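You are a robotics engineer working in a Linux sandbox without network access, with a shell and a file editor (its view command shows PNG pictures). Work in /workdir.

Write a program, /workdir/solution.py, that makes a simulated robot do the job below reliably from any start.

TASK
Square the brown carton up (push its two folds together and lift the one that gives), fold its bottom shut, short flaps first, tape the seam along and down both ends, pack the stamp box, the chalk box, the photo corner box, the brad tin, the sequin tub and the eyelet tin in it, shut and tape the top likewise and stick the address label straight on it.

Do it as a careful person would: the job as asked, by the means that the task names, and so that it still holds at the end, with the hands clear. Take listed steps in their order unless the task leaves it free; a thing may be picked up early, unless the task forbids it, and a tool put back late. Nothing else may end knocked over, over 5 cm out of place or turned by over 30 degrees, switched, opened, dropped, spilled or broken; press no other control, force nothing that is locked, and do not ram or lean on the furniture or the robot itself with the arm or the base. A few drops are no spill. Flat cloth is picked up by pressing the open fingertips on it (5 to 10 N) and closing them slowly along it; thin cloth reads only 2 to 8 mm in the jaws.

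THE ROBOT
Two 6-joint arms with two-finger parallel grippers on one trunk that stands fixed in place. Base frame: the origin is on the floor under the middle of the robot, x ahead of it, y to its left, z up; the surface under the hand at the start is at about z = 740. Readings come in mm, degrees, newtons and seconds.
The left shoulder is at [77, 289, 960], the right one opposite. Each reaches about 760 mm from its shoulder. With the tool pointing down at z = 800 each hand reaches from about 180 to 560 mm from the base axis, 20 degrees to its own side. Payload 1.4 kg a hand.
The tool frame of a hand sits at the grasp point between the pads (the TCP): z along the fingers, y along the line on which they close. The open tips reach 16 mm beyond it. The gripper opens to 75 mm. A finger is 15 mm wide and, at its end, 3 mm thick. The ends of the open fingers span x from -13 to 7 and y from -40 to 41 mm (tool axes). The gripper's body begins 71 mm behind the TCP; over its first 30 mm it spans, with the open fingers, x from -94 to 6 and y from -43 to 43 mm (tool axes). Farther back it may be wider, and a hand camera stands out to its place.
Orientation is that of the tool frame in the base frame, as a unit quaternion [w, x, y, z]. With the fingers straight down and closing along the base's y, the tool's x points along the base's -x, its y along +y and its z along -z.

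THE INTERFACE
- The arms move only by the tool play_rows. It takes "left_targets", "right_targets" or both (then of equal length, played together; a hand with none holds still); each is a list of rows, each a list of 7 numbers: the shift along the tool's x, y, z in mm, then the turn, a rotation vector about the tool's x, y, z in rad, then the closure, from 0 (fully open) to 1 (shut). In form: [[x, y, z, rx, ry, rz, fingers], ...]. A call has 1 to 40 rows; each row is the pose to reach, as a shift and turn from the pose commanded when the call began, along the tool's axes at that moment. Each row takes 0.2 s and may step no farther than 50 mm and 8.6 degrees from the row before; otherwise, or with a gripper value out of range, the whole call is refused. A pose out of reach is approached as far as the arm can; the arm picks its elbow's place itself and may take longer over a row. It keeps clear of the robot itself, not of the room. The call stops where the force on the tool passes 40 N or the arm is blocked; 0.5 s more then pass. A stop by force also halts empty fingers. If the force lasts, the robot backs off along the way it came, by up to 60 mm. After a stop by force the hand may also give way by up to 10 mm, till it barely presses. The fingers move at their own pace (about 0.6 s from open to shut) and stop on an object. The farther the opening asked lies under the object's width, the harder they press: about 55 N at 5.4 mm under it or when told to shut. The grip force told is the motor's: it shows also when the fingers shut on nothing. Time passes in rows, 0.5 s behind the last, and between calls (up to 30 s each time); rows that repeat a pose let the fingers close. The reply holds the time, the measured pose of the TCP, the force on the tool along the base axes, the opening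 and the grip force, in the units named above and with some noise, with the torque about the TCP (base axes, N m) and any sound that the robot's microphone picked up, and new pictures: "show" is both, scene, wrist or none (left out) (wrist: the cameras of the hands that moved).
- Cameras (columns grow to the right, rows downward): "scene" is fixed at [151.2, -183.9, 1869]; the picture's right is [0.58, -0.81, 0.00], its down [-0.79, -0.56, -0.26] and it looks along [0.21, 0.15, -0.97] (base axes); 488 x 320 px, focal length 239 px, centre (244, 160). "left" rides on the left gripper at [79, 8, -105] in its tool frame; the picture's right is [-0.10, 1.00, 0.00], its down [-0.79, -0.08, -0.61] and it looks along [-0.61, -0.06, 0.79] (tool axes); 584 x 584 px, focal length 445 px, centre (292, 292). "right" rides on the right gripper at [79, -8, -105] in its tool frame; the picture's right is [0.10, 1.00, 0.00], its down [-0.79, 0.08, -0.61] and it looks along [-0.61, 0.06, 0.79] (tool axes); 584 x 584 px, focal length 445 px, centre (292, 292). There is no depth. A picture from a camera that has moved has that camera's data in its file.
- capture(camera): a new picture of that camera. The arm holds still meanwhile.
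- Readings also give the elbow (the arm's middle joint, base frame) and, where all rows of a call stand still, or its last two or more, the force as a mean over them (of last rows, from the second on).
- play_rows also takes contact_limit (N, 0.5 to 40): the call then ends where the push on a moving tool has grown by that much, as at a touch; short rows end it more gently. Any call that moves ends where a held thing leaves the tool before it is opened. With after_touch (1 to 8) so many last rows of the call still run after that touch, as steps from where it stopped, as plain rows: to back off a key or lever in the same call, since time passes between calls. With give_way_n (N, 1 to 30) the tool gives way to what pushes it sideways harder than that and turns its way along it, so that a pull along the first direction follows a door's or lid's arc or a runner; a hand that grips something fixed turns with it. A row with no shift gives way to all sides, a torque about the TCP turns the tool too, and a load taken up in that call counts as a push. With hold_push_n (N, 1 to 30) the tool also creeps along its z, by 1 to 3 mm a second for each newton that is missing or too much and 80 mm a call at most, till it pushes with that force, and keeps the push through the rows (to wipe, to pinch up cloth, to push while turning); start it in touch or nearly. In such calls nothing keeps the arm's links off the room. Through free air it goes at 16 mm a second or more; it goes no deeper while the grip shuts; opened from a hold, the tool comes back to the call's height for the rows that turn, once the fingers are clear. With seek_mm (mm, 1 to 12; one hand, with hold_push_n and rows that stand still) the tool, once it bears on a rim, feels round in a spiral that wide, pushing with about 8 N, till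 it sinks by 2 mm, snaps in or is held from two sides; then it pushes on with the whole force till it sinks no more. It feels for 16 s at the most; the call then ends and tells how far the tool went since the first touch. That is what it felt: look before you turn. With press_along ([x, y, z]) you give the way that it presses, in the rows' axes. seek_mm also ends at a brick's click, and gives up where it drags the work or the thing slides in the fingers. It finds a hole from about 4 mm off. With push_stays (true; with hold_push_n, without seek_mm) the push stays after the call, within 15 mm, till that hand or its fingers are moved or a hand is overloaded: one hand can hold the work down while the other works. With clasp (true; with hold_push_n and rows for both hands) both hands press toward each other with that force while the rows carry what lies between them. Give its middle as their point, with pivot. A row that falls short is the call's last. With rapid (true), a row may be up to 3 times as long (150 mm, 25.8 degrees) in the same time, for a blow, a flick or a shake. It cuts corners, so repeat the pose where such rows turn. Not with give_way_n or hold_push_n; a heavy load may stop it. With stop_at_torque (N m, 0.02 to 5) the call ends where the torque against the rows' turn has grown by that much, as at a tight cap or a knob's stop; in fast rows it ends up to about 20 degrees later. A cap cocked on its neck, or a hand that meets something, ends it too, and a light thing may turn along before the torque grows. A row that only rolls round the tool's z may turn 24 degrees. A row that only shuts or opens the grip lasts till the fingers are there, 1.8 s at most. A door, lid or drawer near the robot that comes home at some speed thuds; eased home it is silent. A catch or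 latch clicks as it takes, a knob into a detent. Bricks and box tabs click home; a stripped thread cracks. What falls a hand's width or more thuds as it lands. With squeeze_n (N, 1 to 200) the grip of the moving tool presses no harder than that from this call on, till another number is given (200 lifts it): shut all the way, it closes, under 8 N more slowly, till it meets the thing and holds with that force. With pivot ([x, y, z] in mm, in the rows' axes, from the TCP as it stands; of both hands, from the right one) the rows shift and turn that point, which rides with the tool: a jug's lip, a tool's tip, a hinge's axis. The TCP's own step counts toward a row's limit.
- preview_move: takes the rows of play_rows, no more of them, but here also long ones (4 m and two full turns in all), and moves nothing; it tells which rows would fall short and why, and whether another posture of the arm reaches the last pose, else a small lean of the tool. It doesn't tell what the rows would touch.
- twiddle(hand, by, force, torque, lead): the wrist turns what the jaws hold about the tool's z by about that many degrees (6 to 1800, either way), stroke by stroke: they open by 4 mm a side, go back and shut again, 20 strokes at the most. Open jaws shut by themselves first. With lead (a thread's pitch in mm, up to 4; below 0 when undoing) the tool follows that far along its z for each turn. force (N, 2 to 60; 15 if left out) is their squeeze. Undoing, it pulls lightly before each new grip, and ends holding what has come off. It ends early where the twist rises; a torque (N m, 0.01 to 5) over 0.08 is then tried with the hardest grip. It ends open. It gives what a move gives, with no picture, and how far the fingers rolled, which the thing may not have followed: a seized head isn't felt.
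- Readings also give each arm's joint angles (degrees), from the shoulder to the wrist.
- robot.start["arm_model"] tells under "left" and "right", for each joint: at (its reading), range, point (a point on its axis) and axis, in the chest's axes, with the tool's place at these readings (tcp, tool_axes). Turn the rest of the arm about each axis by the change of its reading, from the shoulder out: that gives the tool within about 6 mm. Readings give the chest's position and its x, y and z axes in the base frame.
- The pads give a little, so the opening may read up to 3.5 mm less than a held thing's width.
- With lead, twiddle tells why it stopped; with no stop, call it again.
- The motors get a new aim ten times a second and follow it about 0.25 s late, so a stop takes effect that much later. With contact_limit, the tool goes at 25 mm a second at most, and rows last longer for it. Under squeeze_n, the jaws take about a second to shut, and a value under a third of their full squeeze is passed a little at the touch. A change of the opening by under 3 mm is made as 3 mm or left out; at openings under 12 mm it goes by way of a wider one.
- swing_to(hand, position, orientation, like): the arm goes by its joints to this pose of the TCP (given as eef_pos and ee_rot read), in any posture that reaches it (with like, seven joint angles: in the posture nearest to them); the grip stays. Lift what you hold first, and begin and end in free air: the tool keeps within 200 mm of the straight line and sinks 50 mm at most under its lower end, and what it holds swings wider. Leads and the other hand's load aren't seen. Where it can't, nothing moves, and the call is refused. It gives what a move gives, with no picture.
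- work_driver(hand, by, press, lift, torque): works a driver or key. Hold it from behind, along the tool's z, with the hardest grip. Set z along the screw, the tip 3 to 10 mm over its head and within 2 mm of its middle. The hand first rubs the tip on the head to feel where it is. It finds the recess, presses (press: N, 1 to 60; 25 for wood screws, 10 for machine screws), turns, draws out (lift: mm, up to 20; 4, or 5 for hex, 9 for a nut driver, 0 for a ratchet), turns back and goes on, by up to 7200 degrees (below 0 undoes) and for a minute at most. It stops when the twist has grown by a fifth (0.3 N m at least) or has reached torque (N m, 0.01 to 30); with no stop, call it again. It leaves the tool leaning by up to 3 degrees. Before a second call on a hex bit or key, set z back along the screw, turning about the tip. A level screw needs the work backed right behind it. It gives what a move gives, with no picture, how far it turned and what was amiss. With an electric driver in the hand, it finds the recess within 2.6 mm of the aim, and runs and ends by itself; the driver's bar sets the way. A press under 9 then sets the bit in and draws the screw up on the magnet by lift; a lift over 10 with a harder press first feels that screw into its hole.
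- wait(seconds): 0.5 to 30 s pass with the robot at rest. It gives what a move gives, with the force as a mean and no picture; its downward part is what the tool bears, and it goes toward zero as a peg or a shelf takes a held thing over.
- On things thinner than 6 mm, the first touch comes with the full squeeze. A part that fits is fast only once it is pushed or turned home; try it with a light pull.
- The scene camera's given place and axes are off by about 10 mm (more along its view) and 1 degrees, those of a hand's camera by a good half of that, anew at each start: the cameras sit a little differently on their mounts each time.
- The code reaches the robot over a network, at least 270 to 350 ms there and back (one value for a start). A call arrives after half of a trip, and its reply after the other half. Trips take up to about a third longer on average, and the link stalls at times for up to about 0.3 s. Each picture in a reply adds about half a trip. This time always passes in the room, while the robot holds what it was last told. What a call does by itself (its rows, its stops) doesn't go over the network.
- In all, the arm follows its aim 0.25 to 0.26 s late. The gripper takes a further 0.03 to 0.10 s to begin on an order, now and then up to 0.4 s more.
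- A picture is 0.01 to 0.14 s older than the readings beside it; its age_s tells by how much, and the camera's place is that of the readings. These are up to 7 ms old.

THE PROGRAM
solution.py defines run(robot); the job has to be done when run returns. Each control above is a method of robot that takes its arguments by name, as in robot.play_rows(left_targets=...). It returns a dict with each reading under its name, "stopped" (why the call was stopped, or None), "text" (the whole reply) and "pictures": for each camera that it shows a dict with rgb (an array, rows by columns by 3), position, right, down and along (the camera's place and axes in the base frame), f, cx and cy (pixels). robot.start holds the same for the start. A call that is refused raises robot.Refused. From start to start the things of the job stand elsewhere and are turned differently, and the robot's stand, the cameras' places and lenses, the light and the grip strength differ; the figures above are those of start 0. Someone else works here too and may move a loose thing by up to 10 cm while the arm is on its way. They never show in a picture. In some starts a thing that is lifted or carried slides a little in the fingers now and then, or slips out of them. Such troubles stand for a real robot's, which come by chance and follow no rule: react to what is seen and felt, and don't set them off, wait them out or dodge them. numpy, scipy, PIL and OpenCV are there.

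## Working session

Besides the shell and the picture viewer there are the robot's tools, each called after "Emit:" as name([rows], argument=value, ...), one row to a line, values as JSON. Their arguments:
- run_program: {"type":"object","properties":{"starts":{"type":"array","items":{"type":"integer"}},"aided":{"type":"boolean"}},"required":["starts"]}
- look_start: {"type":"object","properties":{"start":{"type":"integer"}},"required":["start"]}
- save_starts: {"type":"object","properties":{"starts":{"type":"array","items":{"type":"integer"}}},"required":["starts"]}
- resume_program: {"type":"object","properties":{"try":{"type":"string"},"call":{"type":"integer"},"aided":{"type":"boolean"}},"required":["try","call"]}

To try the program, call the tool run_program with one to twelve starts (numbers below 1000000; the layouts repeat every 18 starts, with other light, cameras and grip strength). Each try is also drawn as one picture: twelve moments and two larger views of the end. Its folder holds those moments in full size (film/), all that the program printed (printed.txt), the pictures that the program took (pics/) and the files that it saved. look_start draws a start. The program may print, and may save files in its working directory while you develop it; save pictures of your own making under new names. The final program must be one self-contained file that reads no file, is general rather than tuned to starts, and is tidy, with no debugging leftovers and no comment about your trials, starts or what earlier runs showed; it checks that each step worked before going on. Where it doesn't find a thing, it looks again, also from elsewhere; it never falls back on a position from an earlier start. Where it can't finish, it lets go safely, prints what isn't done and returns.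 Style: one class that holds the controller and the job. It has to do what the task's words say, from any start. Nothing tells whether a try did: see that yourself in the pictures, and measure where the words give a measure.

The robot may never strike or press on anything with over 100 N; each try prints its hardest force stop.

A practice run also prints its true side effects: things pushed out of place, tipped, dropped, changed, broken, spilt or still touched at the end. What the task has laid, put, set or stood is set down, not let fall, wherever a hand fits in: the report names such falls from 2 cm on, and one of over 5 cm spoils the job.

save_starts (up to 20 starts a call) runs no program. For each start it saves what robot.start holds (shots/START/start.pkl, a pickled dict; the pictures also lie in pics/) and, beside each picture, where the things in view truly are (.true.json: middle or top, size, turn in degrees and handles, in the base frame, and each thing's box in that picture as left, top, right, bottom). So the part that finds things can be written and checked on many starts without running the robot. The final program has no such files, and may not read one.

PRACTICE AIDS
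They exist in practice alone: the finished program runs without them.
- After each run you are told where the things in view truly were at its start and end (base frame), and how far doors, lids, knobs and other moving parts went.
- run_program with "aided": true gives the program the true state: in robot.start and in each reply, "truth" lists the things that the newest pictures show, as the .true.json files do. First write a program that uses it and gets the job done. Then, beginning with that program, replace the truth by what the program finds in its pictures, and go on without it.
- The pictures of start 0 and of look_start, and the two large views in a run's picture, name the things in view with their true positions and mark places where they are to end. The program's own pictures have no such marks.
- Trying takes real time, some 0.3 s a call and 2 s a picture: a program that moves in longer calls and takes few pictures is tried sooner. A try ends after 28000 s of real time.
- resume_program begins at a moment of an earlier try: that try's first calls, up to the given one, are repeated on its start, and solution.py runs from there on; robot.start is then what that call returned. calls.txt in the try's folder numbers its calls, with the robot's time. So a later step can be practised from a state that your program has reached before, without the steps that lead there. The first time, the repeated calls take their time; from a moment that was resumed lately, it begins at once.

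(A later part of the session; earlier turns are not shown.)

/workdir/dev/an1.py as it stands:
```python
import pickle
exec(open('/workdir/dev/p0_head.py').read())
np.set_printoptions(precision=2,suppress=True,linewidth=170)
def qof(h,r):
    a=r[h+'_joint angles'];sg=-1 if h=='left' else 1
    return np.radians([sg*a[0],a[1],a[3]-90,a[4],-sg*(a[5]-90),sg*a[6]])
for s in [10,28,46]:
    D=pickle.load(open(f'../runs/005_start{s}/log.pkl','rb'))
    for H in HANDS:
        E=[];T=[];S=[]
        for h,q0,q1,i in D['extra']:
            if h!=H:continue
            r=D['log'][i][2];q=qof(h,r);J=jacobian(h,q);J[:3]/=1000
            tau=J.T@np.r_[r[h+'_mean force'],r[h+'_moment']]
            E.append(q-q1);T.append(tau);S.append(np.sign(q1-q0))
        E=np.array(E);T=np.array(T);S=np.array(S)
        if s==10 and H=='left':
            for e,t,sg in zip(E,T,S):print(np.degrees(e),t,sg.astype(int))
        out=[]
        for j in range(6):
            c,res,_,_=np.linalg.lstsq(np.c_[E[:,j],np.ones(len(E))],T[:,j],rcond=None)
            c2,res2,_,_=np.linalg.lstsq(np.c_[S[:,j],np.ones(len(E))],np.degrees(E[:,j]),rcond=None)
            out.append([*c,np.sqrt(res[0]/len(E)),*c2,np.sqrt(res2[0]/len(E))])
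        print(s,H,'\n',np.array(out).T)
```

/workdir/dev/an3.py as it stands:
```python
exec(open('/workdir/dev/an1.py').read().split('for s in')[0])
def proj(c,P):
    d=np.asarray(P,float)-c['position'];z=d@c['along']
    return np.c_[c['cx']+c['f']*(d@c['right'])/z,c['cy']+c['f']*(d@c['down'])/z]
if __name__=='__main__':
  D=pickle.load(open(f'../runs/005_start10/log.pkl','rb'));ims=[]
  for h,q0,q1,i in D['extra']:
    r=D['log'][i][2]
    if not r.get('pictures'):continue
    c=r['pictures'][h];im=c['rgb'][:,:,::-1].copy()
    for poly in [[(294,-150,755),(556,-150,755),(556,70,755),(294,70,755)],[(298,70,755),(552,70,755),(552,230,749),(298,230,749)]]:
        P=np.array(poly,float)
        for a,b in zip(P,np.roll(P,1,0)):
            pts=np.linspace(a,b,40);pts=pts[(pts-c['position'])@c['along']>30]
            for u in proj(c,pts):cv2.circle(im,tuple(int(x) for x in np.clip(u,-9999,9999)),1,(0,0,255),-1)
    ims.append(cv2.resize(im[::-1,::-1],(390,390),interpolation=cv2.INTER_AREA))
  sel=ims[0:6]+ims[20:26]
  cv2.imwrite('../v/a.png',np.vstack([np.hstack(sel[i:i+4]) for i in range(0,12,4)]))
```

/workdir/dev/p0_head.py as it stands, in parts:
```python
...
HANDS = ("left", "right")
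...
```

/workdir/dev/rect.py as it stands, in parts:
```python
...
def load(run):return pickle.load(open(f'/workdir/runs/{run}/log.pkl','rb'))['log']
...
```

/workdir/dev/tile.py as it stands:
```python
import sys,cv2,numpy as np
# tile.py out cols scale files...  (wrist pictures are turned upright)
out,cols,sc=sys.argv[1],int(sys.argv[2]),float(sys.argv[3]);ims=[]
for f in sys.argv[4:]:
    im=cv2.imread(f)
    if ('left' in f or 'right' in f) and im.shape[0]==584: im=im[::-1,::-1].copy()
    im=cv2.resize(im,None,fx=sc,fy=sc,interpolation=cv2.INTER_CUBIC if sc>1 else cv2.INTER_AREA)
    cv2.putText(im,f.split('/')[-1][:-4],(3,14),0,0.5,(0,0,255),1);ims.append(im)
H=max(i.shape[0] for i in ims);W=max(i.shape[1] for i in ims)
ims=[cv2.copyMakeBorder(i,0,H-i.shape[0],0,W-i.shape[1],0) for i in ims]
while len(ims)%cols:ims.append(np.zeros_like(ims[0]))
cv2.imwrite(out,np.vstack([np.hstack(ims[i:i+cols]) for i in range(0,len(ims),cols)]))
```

Emit:
resume_program(try="087_start10", call=268, aided=true)

```text
start 10: the program ran to its end; ended at 1145 s after 75 calls; force stops 0; side effects: none; picture: runs/098_start10/film.png
truly, at the start (base frame, mm): brown carton middle [425.0, 120.0, 743.0], turned -90.0 degrees; stamp box middle [292.0, -210.0, 756.0], turned -115.0 degrees; brown carton inside top [380.0, 120.0, 825.0], turned -90.0 degrees; chalk box middle [455.0, -221.0, 752.0], turned 52.0 degrees; photo corner box middle [447.0, -447.0, 757.0], turned -46.0 degrees; brad tin middle [598.0, -246.0, 752.0], turned -57.0 degrees; sequin tub middle [318.0, -399.0, 759.0], turned -71.0 degrees; eyelet tin middle [584.0, 459.0, 755.0], turned -74.0 degrees; address label middle [545.0, -358.0, 815.0], turned -90.0 degrees; brown carton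 left bottom flap middle [338.0, 150.0, 750.0], turned to 0.0 degrees (shut 90.0, open 0.0); brown carton front bottom flap middle [334.0, 120.0, 743.0], turned to 0.0 degrees (shut 90.0, open 0.0); brown carton left wall middle [425.0, 150.0, 750.0], turned to 2.0 degrees (shut 90.0, open 0.0); brown carton back bottom flap middle [334.0, -40.0, 753.0], turned to 0.0 degrees (shut 90.0, open 0.0); brown carton back wall middle [425.0, -40.0, 753.0], turned to 178.0 degrees (shut 90.0, open 0.0); brown carton left top flap middle [512.0, 150.0, 750.0], turned to 0.0 degrees (shut 90.0, open 0.0); brown carton front top flap middle [516.0, 120.0, 743.0], turned to 0.0 degrees (shut 90.0, open 0.0)
truly, at the end (base frame, mm): brown carton middle [377.0, 113.0, 794.0], turned 28.0 degrees; brad tin middle [454.0, 105.0, 761.0], turned 49.0 degrees; address label middle [545.0, -358.0, 815.0], turned -90.0 degrees; brown carton right top flap middle [478.0, 74.0, 841.0], turned to 89.7 degrees (shut 90.0, open 0.0); brown carton right wall middle [514.0, 93.0, 794.0], turned to 89.9 degrees (shut 90.0, open 0.0); brown carton left top flap middle [352.0, 8.0, 841.0], turned to 89.7 degrees (shut 90.0, open 0.0); brown carton front top flap middle [396.0, 77.0, 845.0], turned to 90.0 degrees (shut 90.0, open 0.0); brown carton left wall middle [316.0, -11.0, 794.0], turned to 89.9 degrees (shut 90.0, open 0.0); brown carton back top flap middle [434.0, 5.0, 845.0], turned to 90.0 degrees (shut 90.0, open 0.0); brown carton back wall middle [453.0, -31.0, 794.0], turned to 90.1 degrees (shut 90.0, open 0.0); brown carton back bottom flap middle [434.0, 5.0, 743.0], turned to 90.0 degrees (shut 90.0, open 0.0); carton leaflet middle [744.0, 40.0, 873.0], turned -90.0 degrees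; label feeder middle [571.0, -358.0, 777.0], turned -90.0 degrees
truly, parts that move: brown carton left bottom flap turns from 90 (shut) to 0 (open) degrees: 0 at the start, 0 to 0 on the way, 0 at the end; brown carton front bottom flap turns from 90 (shut) to 0 (open) degrees: 0 at the start, 0 to 90 on the way, 90 at the end; brown carton left wall turns from 90 (shut) to 0 (open) degrees: 2 at the start, 2 to 89.9 on the way, 89.9 at the end; brown carton back bottom flap turns from 90 (shut) to 0 (open) degrees: 0 at the start, 0 to 90 on the way, 90 at the end; brown carton back wall turns from 90 (shut) to 0 (open) degrees: 178 at the start, 90.1 to 178 on the way, 90.1 at the end; brown carton left top flap turns from 90 (shut) to 0 (open) degrees: 0 at the start, 0 to 90 on the way, 89.7 at the end; brown carton front top flap turns from 90 (shut) to 0 (open) degrees: 0 at the start, -1.1 to 90.3 on the way, 90 at the end; brown carton back top flap turns from 90 (shut) to 0 (open) degrees: -0.5 at the start, -0.5 to 90.3 on the way, 90 at the end
] w0
      bT:90 bW:90 fB:90 fT:90 lT:90 lW:90 rT:90 rW:90 carton[370.0, 109.0, 794.0] y29.0 t90
[33 rest] t=1016 | l p[372.  87. 913.] e[-2.3 -0.9 -2.5] er0.2 F[ 6. -5. -1.] w0 | r p[433. -22. 914.] e[ 1.8 -0.4 -0.2] er0.4 F[-3.  0. -3.] w0
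      bT:53 bW:90 fB:90 fT:53 lT:87 lW:90 rT:87 rW:90 carton[370.0, 109.0, 794.0] y29.0 t90
box [409.8  37.3 794. ] 29.0
TAPE FROM 41
grasp [ 24.7   0.  -10.3] [ 16.1  -1.9 -16.6]
[44 holder] s-151 n6 z-53 F -2 -8 90.0 90.0 90.3 90.3 [370.0, 109.0, 794.0] 29.0 90
[44 ] t=1052 | r p[426.  38. 857.] e[-3.9  2.2 -2.3] er0.9 F[-1. -0. 13.] w45
[45 near] s-140 n0 z-42 F -2 -12 90.0 90.0 90.3 90.3 [370.0, 109.0, 794.0] 29.0 90
  TEXT 46 heard: rip
[46 wall] s-120 n2 z-42 F -7 -10 90.0 90.0 90.2 90.3 [370.0, 109.0, 794.0] 29.0 90
[46 ] t=1057 | r p[422.  39. 857.] e[-8.   3.7 -2.4] er1.9 F[ 1.  0. 12.] w45
  TEXT 47 heard: rip
[47 up] s-107 n6 z-11 F -7 -12 90.0 90.0 90.1 90.3 [382.0, 116.0, 794.0] 28.0 90
  TEXT 48 heard: rip
[48 up] s-72 n6 z15 F -1 -10 90.0 90.0 90.1 90.3 [382.0, 116.0, 794.0] 28.0 90
  TEXT 49 heard: rip
[49 top] s-69 n9 z8 F -4 -1 90.0 90.0 90.1 90.3 [382.0, 116.0, 794.0] 28.0 90
[50 holder off] s-69 n10 z8 F -4 -1 90.0 90.0 90.0 90.3 [382.0, 116.0, 794.0] 28.0 90
  TEXT 52 heard: rip, rip, rip, rip, rip
[53 along] s84 n4 z5 F -10 1 90.0 90.0 90.0 90.2 [382.0, 116.0, 794.0] 28.0 90
  TEXT 55 heard: rip
[55 edge] s100 n2 z6 F -11 -1 89.9 89.9 90.0 90.2 [382.0, 116.0, 794.0] 28.0 90
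[56 edge] s111 n2 z6 F -12 -1 89.9 89.9 90.0 90.2 [382.0, 116.0, 794.0] 28.0 90
[57 edge] s118 n2 z6 F -12 -1 89.9 89.9 90.0 90.2 [382.0, 116.0, 794.0] 28.0 90
  TEXT 58 heard: rip
[58 edge] s134 n5 z-2 F -11 -3 89.9 89.9 90.0 90.2 [382.0, 116.0, 794.0] 28.0 90
  TEXT 59 heard: rip
[59 wall] s123 n5 z-20 F 4 -0 89.8 89.8 90.0 90.1 [376.0, 113.0, 794.0] 28.0 90
  TEXT 60 heard: rip
[60 down] s123 n4 z-42 F 6 0 89.8 89.8 90.0 90.1 [377.0, 113.0, 794.0] 28.0 90
[61 light] s124 n3 z-43 F -2 -1 89.8 89.8 90.0 90.1 [377.0, 113.0, 794.0] 28.0 90
[62 cut-142] s125 n3 z-38 F 17 -8 89.8 89.8 90.0 90.1 [377.0, 113.0, 794.0] 28.0 90
[63 cut-137] s125 n3 z-39 F 16 -7 89.8 89.8 90.0 90.1 [377.0, 113.0, 794.0] 28.0 90
[64 cut-132] s125 n2 z-39 F 15 -7 89.8 89.8 90.0 90.0 [377.0, 113.0, 794.0] 28.0 90
  TEXT 65 heard: snap
[65 cut-127] s128 n1 z-39 F 15 -6 89.7 89.7 90.0 90.0 [377.0, 113.0, 794.0] 28.0 90
[66 away] s157 n1 z-42 F -13 -3 89.7 89.7 90.0 90.0 [377.0, 113.0, 794.0] 28.0 90
[ 60.  45. 260.   0.] 30
[-100.    50.1  259.7    6.7] 30
```

```bash
cd /workdir/runs/098_start10/pics; python3 /workdir/dev/tile.py /workdir/v/a.png 2 0.8 $(ls *right.png | tail -1) $(ls *left.png | tail -1)
```

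```text
(no output)
```

View /workdir/v/a.png

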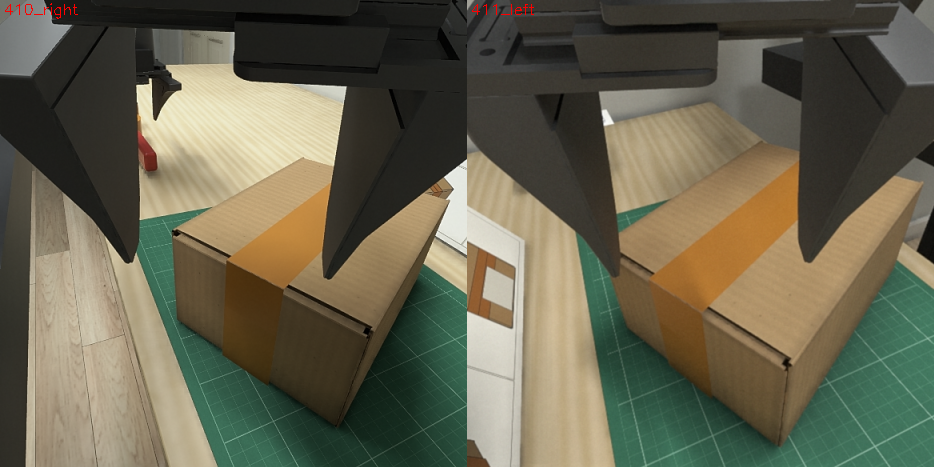

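```bash
cd /workdir/runs; python3 /workdir/dev/tile.py /workdir/v/a.png 5 0.5 $(for d in 079_start0 080_start{1..9}; do ls $d/pics/*right.png | sed -n 5p; done)
```

```text
(no output)
```

View /workdir/v/a.png

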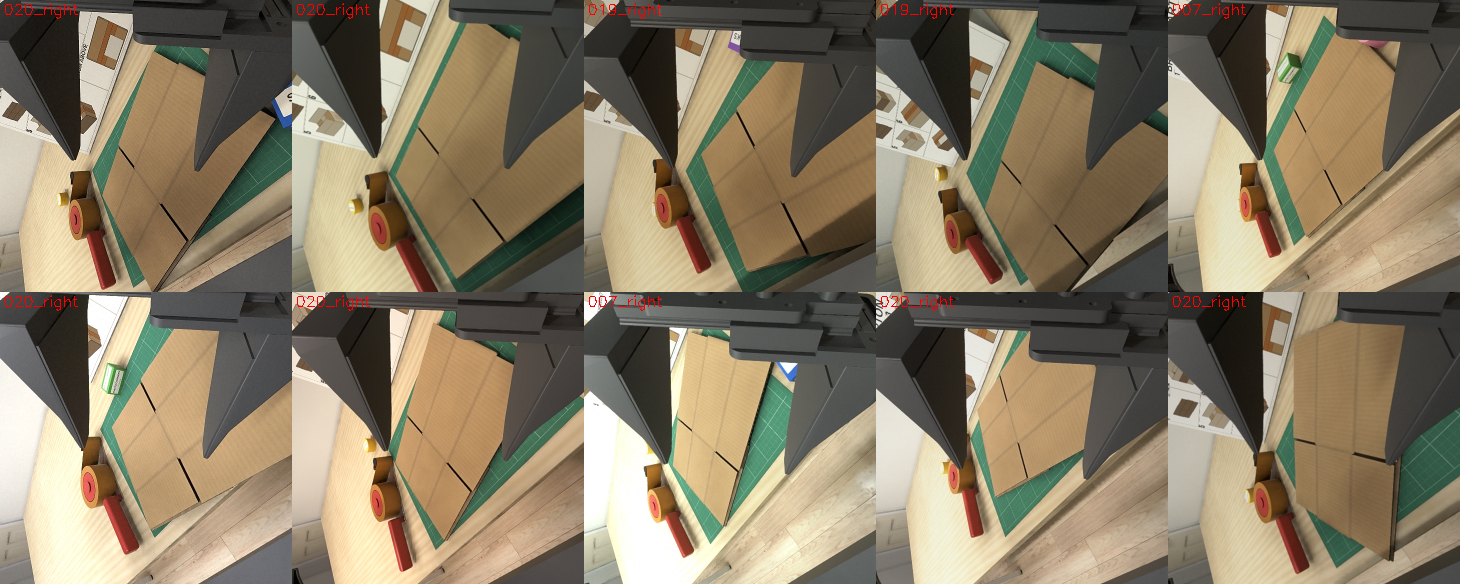

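```bash
cd /workdir/dev; cat > v0.py <<'E'
import pickle,glob,sys
exec(open('/workdir/dev/p0_head.py').read());exec(open('/workdir/dev/p0b_space.py').read())
np.set_printoptions(precision=2,suppress=True,linewidth=170)
A=lambda *a:np.array(a,float)
MASK={h:np.load(f'/workdir/dev/mask_{h}.npy') for h in HANDS}
def survey(n):
    d=pickle.load(open(glob.glob(f'/workdir/runs/0[78][90]_start{n}/log.pkl')[0],'rb'));T={};V=[]
    for l in d['log']:
        for t in l[2].get('truth',[]):T[t['name']]=t
    for h,k,sl in d['extra']:
        r=d['log'][k][2];V.append((h,r,sl))
    return V,T,d['log']
E
cat > v1.py <<'E'
exec(open('v0.py').read())
for n in range(10):
    V,T,log=survey(n)
    for hand in HANDS:
        S={k:[] for k in('grip','card','mat','wood')}
        for h,r,sl in V:
            if h!=hand:continue
            p=r['pictures'][h];im=p['rgb'].astype(float);M=np.column_stack([p['right'],p['down'],p['along']]);C=A(*p['position'])
            S['grip'].append(im[~ndimage.binary_dilation(MASK[h],iterations=12)].mean(0))
            t=T['brown carton left wall'];yy,xx=np.mgrid[:584:4,:584:4];d=np.stack([(xx-292)/445,(yy-292)/445,1+0*xx],-1)@M.T;P=C+d*((745-C[2])/d[...,2])[...,None];ok=MASK[h][::4,::4]&(d[...,2]<0);s=im[::4,::4]
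            c=A(*t['centre'][:2]);S['card'].append(s[ok&(np.linalg.norm(P[...,:2]-c+[0,90],axis=-1)<90)])
            S['mat'].append(s[ok&(s[...,1]>1.25*s[...,0])&(s[...,1]>s[...,2])&(s[...,1]>40)])
            S['wood'].append(s[ok&(np.abs(P[...,0]-c[0])<130)&(np.abs(np.abs(P[...,1]-40)-380)<100)])
        o=f"{n}{hand[0]} f{p['f']:.0f} "
        for k,v in S.items():
            v=np.vstack(v)+.5;q=np.log(v[:,[0,2]]/v[:,1:2])*100;lo,m,hi=np.percentile(q,[15,50,85],axis=0)
            o+=f"| {k} G{np.median(v[:,1]):3.0f} r{m[0]:4.0f}±{(hi-lo)[0]/2:2.0f} b{m[1]:4.0f}±{(hi-lo)[1]/2:2.0f} "
        print(o)
E
python3 v1.py
```

```text
Traceback (most recent call last):
  File "/workdir/dev/v1.py", line 10, in <module>
    t=T['brown carton left wall'];yy,xx=np.mgrid[:584:4,:584:4];d=np.stack([(xx-292)/445,(yy-292)/445,1+0*xx],-1)@M.T;P=C+d*((745-C[2])/d[...,2])[...,None];ok=MASK[h][::4,::4]&(d[...,2]<0);s=im[::4,::4]
                                                                                                                                                               ~~~~~~~~~~~~~~~~^^~~~~~~~~~~~
TypeError: ufunc 'bitwise_and' not supported for the input types, and the inputs could not be safely coerced to any supported types according to the casting rule ''safe''
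```

```bash
cd /workdir/dev; python3 -c "
import numpy as np,cv2
m=[np.load(f'mask_{h}.npy') for h in('left','right')];print(m[0].shape,m[0].dtype,m[0].min(),m[0].max(),m[0].mean())
"; sed -i "s/np.load(f'\/workdir\/dev\/mask_{h}.npy')/np.load(f'\/workdir\/dev\/mask_{h}.npy')>0.5/" v0.py; grep -n "mask_" an3.py ba1.py | head; python3 v1.py
```

```text
(584, 584) float64 0.0 1.0 0.388578741060445
0l f445 | grip G147 r  12± 2 b -25± 2 | card G 64 r   9± 4 b -13± 6 | mat G100 r -48±10 b -29±26 | wood G 62 r   8± 6 b -11± 9 
0r f445 | grip G133 r  10± 2 b -21± 2 | card G 44 r  10±10 b -16±14 | mat G 84 r -54±13 b -25± 8 | wood G 48 r   3± 5 b  -5± 7 
1l f445 | grip G154 r  13± 2 b -26± 2 | card G 60 r   9± 8 b -16±13 | mat G 88 r -54±12 b -29± 3 | wood G 58 r   6± 4 b -11± 7 
1r f445 | grip G131 r   6± 2 b -25± 3 | card G 46 r   3± 7 b -17± 9 | mat G 86 r -57±10 b -28± 3 | wood G 56 r   2±14 b -13±12 
2l f445 | grip G165 r   7± 3 b -24± 3 | card G 58 r   2± 8 b -13±10 | mat G114 r -57±11 b -26± 4 | wood G 60 r   1± 5 b -10± 8 
2r f445 | grip G122 r  10± 2 b -27± 2 | card G 38 r   9± 3 b -20± 6 | mat G112 r -51± 9 b -29± 3 | wood G 52 r   4± 2 b  -9± 6 
3l f445 | grip G142 r  15± 3 b -30± 2 | card G 54 r  13± 8 b -18±13 | mat G122 r -47± 7 b -31± 2 | wood G 58 r  13± 6 b -18±12 
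3r f445 | grip G123 r   4± 1 b -22± 3 | card G 38 r   3± 4 b -14± 6 | mat G102 r -57±10 b -24± 2 | wood G 48 r   0± 5 b  -5± 7 
4l f445 | grip G149 r  17± 3 b -30± 5 | card G 56 r  16± 8 b -21±14 | mat G124 r -47± 7 b -34± 9 | wood G 62 r  13± 5 b -16±10 
4r f445 | grip G149 r  11± 1 b -24± 3 | card G 70 r  13± 8 b -23±13 | mat G122 r -52± 7 b -29± 2 | wood G 68 r   5± 7 b -13±12 
5l f445 | grip G147 r  13± 1 b -22± 3 | card G 50 r   8± 5 b  -9± 5 | mat G112 r -54± 8 b -23± 2 | wood G 58 r   9± 8 b -12±13 
5r f445 | grip G167 r   8± 2 b -18± 3 | card G 64 r   7± 7 b -10±11 | mat G152 r -54± 8 b -19± 2 | wood G 68 r   1± 6 b  -1±10 
6l f445 | grip G146 r  -2± 2 b -17± 3 | card G 64 r  -7± 8 b  -6±14 | mat G108 r -69±14 b -16± 2 | wood G 56 r -10± 6 b   3± 9 
6r f445 | grip G145 r  15± 1 b -24± 4 | card G 62 r  16± 8 b -19±15 | mat G114 r -48± 7 b -27± 2 | wood G 46 r   9± 6 b  -8±10 
7l f445 | grip G175 r   5± 3 b -21± 4 | card G 78 r   4± 6 b -14±13 | mat G144 r -55±12 b -28± 3 | wood G 74 r   4± 5 b -14± 9 
7r f445 | grip G163 r   4± 1 b -17± 3 | card G 50 r   0± 4 b  -9± 4 | mat G113 r -50±15 b -25± 5 | wood G 60 r  -3± 2 b  -5± 5 
8l f445 | grip G153 r   9± 1 b -22± 3 | card G 54 r   7± 7 b -12±13 | mat G124 r -55± 8 b -25± 2 | wood G 62 r   9± 6 b -15±10 
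8r f445 | grip G155 r  10± 2 b -19± 3 | card G 48 r   6± 4 b  -9± 6 | mat G142 r -50±10 b -23± 2 | wood G 56 r   3± 4 b  -5± 7 
9l f445 | grip G157 r  12± 4 b -26± 2 | card G 58 r  11± 3 b -13± 4 | mat G100 r -51± 7 b -27± 2 | wood G 56 r   8± 3 b  -8± 6 
9r f445 | grip G126 r   8± 2 b -24± 4 | card G 40 r   8± 6 b -17± 8 | mat G 90 r -56± 8 b -25± 2 | wood G 56 r   5± 7 b -10±11 
```

```bash
cd /workdir/dev; sed -i "s/npy')>0.5/npy')<0.5/" v0.py; python3 v1.py; python3 - <<'E'
import numpy as np,cv2
for h in('left','right'):
    m=(np.load(f'/workdir/dev/mask_{h}.npy')>.5).astype('u1');c=max(cv2.findContours(m,0,1)[0],key=len);print(h,cv2.approxPolyDP(c,4,True)[:,0].tolist())
E
```

```text
0l f445 | grip G 60 r   7± 1 b -10± 1 | card G128 r  23± 2 b -38± 2 | mat G108 r -54± 5 b -28± 3 | wood G182 r  13±12 b -24± 5 
0r f445 | grip G 54 r   6± 1 b -10± 2 | card G106 r  23± 2 b -36± 2 | mat G100 r -54± 6 b -25± 4 | wood G142 r  13± 2 b -25± 4 
1l f445 | grip G 64 r   7± 1 b -12± 2 | card G122 r  23± 2 b -40± 2 | mat G108 r -54± 5 b -29± 2 | wood G204 r  12± 4 b -25± 4 
1r f445 | grip G 57 r   3± 2 b -16± 4 | card G102 r  20± 1 b -40± 2 | mat G 90 r -58± 7 b -28± 2 | wood G120 r   9±13 b -27±10 
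2l f445 | grip G 66 r   1± 1 b -10± 2 | card G132 r  19± 2 b -38± 2 | mat G128 r -59± 5 b -27± 3 | wood G222 r   7± 4 b -24± 5 
2r f445 | grip G 38 r   5± 1 b -13± 3 | card G100 r  24± 2 b -42± 2 | mat G 94 r -55± 5 b -30± 2 | wood G122 r  13± 4 b -29± 5 
3l f445 | grip G 65 r  12± 2 b -18± 2 | card G114 r  29± 2 b -42± 2 | mat G112 r -48± 4 b -32± 2 | wood G172 r  18±16 b -28± 6 
3r f445 | grip G 41 r   1± 2 b -11± 3 | card G 98 r  20± 1 b -37± 2 | mat G102 r -59± 5 b -25± 2 | wood G112 r   9± 6 b -24± 6 
4l f445 | grip G 68 r  12± 1 b -15± 1 | card G152 r  28± 1 b -43± 2 | mat G134 r -47± 4 b -33± 2 | wood G184 r  19±20 b -29± 6 
4r f445 | grip G 59 r   7± 1 b -17± 2 | card G144 r  22± 1 b -40± 2 | mat G134 r -53± 5 b -29± 2 | wood G170 r  13± 3 b -27± 4 
5l f445 | grip G 67 r   9± 2 b -11± 2 | card G126 r  23± 1 b -33± 1 | mat G114 r -54± 5 b -22± 1 | wood G220 r  11± 5 b -19± 3 
5r f445 | grip G 71 r   4± 2 b  -5± 2 | card G170 r  19± 1 b -30± 2 | mat G138 r -56± 5 b -20± 2 | wood G176 r   9±33 b -18±10 
6l f445 | grip G 68 r  -9± 1 b  -0± 1 | card G150 r   8± 1 b -28± 1 | mat G118 r -70± 7 b -17± 2 | wood G168 r  -1±23 b -14± 6 
6r f445 | grip G 53 r  10± 2 b -13± 2 | card G144 r  26± 2 b -39± 1 | mat G108 r -48± 5 b -27± 2 | wood G174 r  17± 2 b -26± 5 
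7l f445 | grip G 72 r   4± 2 b -14± 2 | card G174 r  19± 1 b -38± 2 | mat G150 r -56± 5 b -28± 2 | wood G220 r   6±15 b -23±13 
7r f445 | grip G 53 r  -2± 1 b  -7± 2 | card G170 r  16± 1 b -34± 2 | mat G134 r -58± 7 b -24± 2 | wood G180 r   7± 3 b -23± 4 
8l f445 | grip G 62 r   7± 2 b -12± 2 | card G142 r  21± 1 b -35± 2 | mat G126 r -56± 4 b -25± 2 | wood G174 r  12±23 b -22± 6 
8r f445 | grip G 50 r   4± 1 b  -7± 2 | card G170 r  20± 1 b -33± 1 | mat G132 r -54± 6 b -24± 2 | wood G180 r  12±12 b -22±11 
9l f445 | grip G 67 r   8± 1 b  -9± 1 | card G132 r  25± 2 b -38± 2 | mat G118 r -51± 4 b -27± 2 | wood G202 r  14± 3 b -24± 4 
9r f445 | grip G 58 r   6± 1 b -14± 3 | card G106 r  21± 2 b -37± 2 | mat G 98 r -56± 5 b -25± 2 | wood G140 r  11± 6 b -23±10 
left [[583, 392], [568, 380], [566, 358], [563, 363], [548, 360], [549, 351], [562, 350], [546, 336], [548, 324], [560, 315], [554, 316], [555, 305], [545, 329], [527, 322], [521, 327], [521, 320], [517, 324], [503, 311], [508, 305], [495, 311], [482, 302], [485, 298], [480, 300], [467, 288], [464, 292], [457, 277], [449, 277], [420, 240], [415, 241], [413, 254], [401, 245], [411, 347], [405, 349], [412, 349], [412, 382], [417, 379], [424, 408], [420, 421], [423, 430], [429, 429], [419, 440], [425, 457], [419, 460], [420, 468], [374, 472], [367, 463], [368, 472], [327, 466], [322, 474], [321, 468], [303, 475], [300, 487], [305, 492], [300, 491], [304, 493], [297, 511], [291, 511], [291, 502], [288, 512], [270, 517], [264, 534], [181, 537], [182, 292], [175, 266], [159, 261], [128, 290], [125, 301], [112, 307], [116, 309], [73, 339], [72, 347], [63, 352], [69, 352], [53, 360], [63, 357], [62, 362], [47, 366], [50, 360], [38, 361], [45, 366], [33, 369], [36, 372], [26, 378], [24, 387], [4, 398], [0, 499], [10, 507], [13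, 500], [21, 519], [27, 517], [38, 528], [35, 535], [52, 545], [47, 555], [54, 551], [57, 558], [51, 561], [60, 562], [54, 566], [68, 570], [60, 571], [66, 583], [537, 583], [540, 577], [547, 577], [546, 582], [559, 577], [562, 582], [579, 557], [571, 557], [565, 566], [559, 561], [568, 558], [563, 555], [577, 539], [581, 552], [583, 541], [578, 544], [583, 538]]
right [[0, 367], [0, 583], [512, 583], [525, 564], [519, 560], [534, 555], [529, 535], [536, 532], [533, 541], [539, 550], [542, 540], [549, 539], [545, 533], [555, 533], [545, 528], [535, 538], [540, 528], [560, 527], [561, 520], [572, 517], [566, 516], [583, 505], [583, 444], [571, 434], [583, 436], [583, 427], [548, 396], [532, 395], [516, 378], [527, 375], [523, 366], [507, 356], [506, 361], [496, 360], [484, 348], [492, 347], [482, 346], [468, 332], [472, 322], [464, 327], [454, 314], [461, 312], [448, 296], [458, 297], [434, 278], [442, 275], [434, 265], [430, 278], [414, 268], [417, 261], [408, 269], [403, 263], [398, 383], [404, 508], [395, 519], [395, 546], [389, 546], [395, 557], [386, 567], [378, 567], [378, 559], [284, 547], [302, 544], [289, 542], [290, 530], [317, 530], [272, 522], [272, 517], [285, 519], [286, 511], [273, 508], [274, 494], [186, 485], [180, 477], [178, 484], [169, 484], [165, 477], [149, 475], [153, 454], [144, 453], [145, 442], [155, 439], [157, 427], [149, 418], [158, 419], [160, 408], [153, 383], [157, 370], [164, 383], [169, 352], [164, 350], [170, 345], [175, 317], [165, 313], [175, 312], [175, 304], [166, 297], [169, 276], [178, 278], [182, 267], [177, 264], [179, 246], [186, 250], [188, 242], [193, 244], [173, 232], [159, 245], [156, 239], [146, 241], [135, 263], [128, 258], [129, 268], [119, 283], [103, 288], [104, 300], [94, 296], [45, 333], [42, 347], [29, 345], [33, 353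], [11, 372]]
```

```bash
cd /workdir/dev; cat > v2.py <<'E'
exec(open('v0.py').read())
def chroma(rgb):
    im=np.log(cv2.GaussianBlur(rgb.astype('f4'),(0,0),1.1)+.5);return 100*(im[...,[0,2]]-im[...,1:2]),np.exp(im[...,1])
ims=[];tips=[]
for n in range(10):
    V,T,log=survey(n)
    for hand in HANDS:
        C=[chroma(r['pictures'][h]['rgb']) for h,r,sl in V if h==hand]
        a=np.concatenate([c[0][(c[0][...,0]<-35)&(c[0][...,1]<-5)&(c[1]>50)] for c in C]);cast=np.median(a,0)-[-61,-15.5]
        odd=np.sort([np.maximum(np.linalg.norm(c[0]-cast,axis=2),c[1]/10) for c in C],0)[-2]
        m=ndimage.binary_opening(odd<16,iterations=2);lab=ndimage.label(m)[0];m=ndimage.binary_fill_holes(lab==lab[570,292])
        t=[]
        for x0,x1 in((90,292),(292,494)):
            v,u=np.nonzero(m[:,x0:x1]);k=v<v.min()+4;t+=[u[k].mean()+x0,v.min()]
        print(n,hand,cast,np.array(t));ims.append(cv2.resize((m*120+np.clip(odd*3,0,135)).astype('u1'),(200,200),interpolation=cv2.INTER_AREA))
cv2.imwrite('/workdir/v/a.png',np.vstack([np.hstack(ims[i:i+7]+[ims[0]*0]*(7-len(ims[i:i+7]))) for i in range(0,20,7)]))
E
python3 v2.py
```

```text
0 left [  7.89 -11.96] [169.5  246.   421.48 224.  ]
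0 right [ 7.81 -8.75] [186.95 242.   437.16 265.  ]
1 left [  8.04 -13.38] [182.5  258.   415.16 239.  ]
1 right [  3.12 -11.86] [190.5   0.  392.5   0. ]
2 left [  3.43 -10.96] [155.84 262.   397.84 240.  ]
2 right [  6.98 -14.17] [161.85 232.   408.67 249.  ]
3 left [ 12.88 -15.9 ] [190.5   0.  392.5   0. ]
3 right [ 2.54 -9.21] [154.5 246.  406.5 266. ]
4 left [ 15.12 -17.36] [171.33 249.   405.53 227.  ]
4 right [  8.63 -13.32] [190.5   0.  392.5   0. ]
5 left [ 7.36 -6.89] [190.5   0.  392.5   0. ]
5 right [ 5.62 -4.46] [190.5   0.  392.5   0. ]
6 left [-7.79 -1.18] [175.84 264.   403.67 247.  ]
6 right [ 13.32 -11.5 ] [154.83 248.   397.67 268.  ]
7 left [  5.95 -12.13] [158.5 244.  423.  225. ]
7 right [ 3.88 -8.76] [175.33 221.   422.   241.  ]
8 left [ 5.97 -9.1 ] [190.5   0.  392.5   0. ]
8 right [ 7.95 -8.34] [161. 211. 416. 231.]
9 left [ 10.55 -11.67] [178.5  245.   405.53 225.  ]
9 right [ 5.62 -9.  ] [190.5   0.  392.5   0. ]
```

View /workdir/v/a.png

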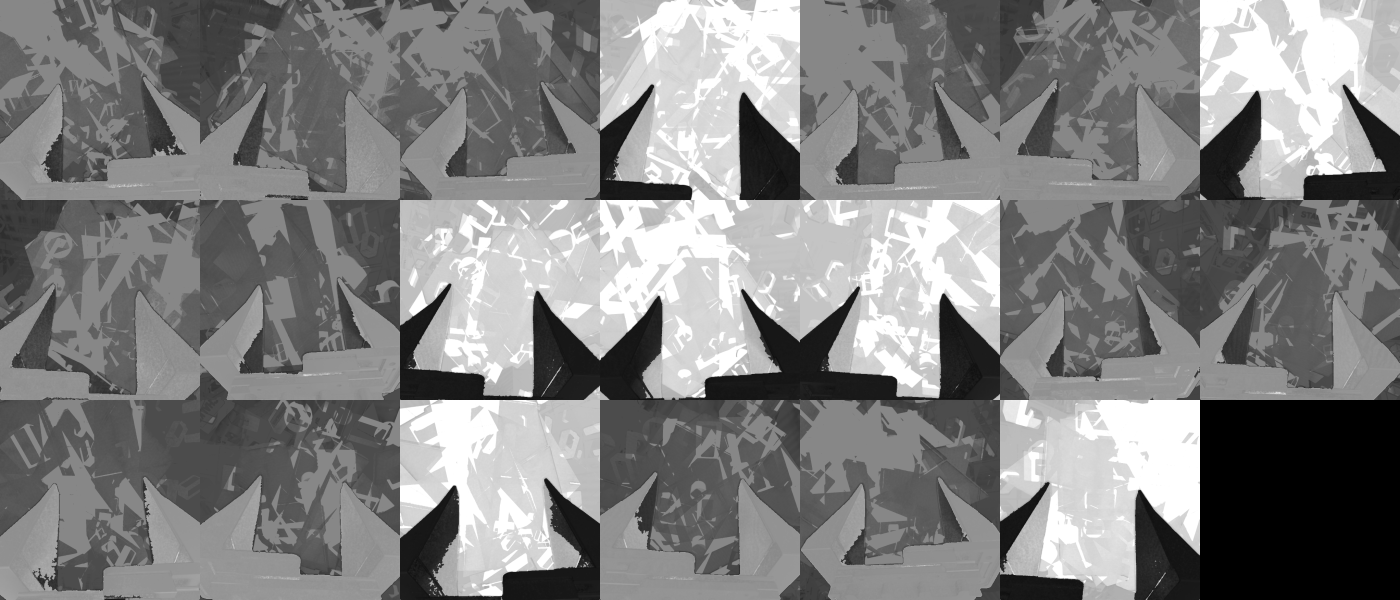

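```bash
cd /workdir/dev; cat > v2.py <<'E'
exec(open('v0.py').read())
ims=[];tips=[]
for n in range(10):
    V,T,log=survey(n)
    for hand in HANDS:
        I=[cv2.GaussianBlur(r['pictures'][h]['rgb'][...,0].astype('f4'),(0,0),1) for h,r,sl in V if h==hand]
        peak=np.sort(I,0)[-2];level=np.median(peak[:200])
        m=ndimage.binary_opening(peak<.56*level,iterations=1);lab=ndimage.label(m)[0];m=np.isin(lab,lab[-60:][m[-60:]])
        t=[]
        for x0,x1 in((90,292),(292,494)):
            v,u=np.nonzero(m[:,x0:x1]);k=v<v.min()+4;t+=[u[k].mean()+x0,v.min()]
        print(n,hand,round(level),np.round(np.percentile(peak[~MASK[hand]],[50,90])/level,2),np.round(np.percentile(peak[:200],[.1,2])/level,2),np.array(t).round());ims.append(cv2.resize((np.where(m,0,1)*100+peak*.6).astype('u1'),(200,200),interpolation=cv2.INTER_AREA))
cv2.imwrite('/workdir/v/a.png',np.vstack([np.hstack(ims[i:i+7]+[ims[0]*0]*(7-len(ims[i:i+7]))) for i in range(0,20,7)]))
E
python3 v2.py
```

```text
0 left 216 [0.35 0.47] [0.71 0.75] [170. 244. 421. 223.]
0 right 194 [0.3 1. ] [0.69 0.79] [189. 241. 437. 263.]
1 left 231 [0.33 0.88] [0.69 0.73] [183. 255. 415. 237.]
1 right 174 [0.33 1.24] [0.58 0.75] [152. 247. 419. 268.]
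2 left 241 [0.3  0.79] [0.66 0.73] [157. 260. 397. 239.]
2 right 170 [0.34 0.43] [0.74 0.78] [163. 230. 408. 247.]
3 left 221 [0.32 0.99] [0.71 0.76] [166. 263. 420. 245.]
3 right 166 [0.31 1.04] [0.57 0.76] [156. 244. 406. 263.]
4 left 234 [0.39 0.53] [0.59 0.86] [172. 247. 405. 226.]
4 right 223 [0.3  0.98] [0.68 0.77] [146. 242. 400. 263.]
5 left 239 [0.3  0.89] [0.68 0.75] [171. 277. 416. 259.]
5 right 222 [0.36 1.14] [0.77 0.87] [170. 251. 419. 271.]
6 left 189 [0.35 1.01] [0.8  0.85] [176. 262. 403. 245.]
6 right 226 [0.32 0.97] [0.7 0.8] [156. 246. 397. 265.]
7 left 240 [0.36 1.01] [0.78 0.85] [159. 243. 422. 223.]
7 right 225 [0.33 0.43] [0.79 0.86] [175. 219. 422. 239.]
8 left 210 [0.34 1.01] [0.62 0.79] [158. 248. 425. 227.]
8 right 228 [0.3  0.46] [0.68 0.79] [162. 209. 416. 229.]
9 left 240 [0.34 0.81] [0.72 0.75] [179. 243. 406. 224.]
9 right 184 [0.32 1.09] [0.51 0.74] [140. 237. 408. 260.]
```

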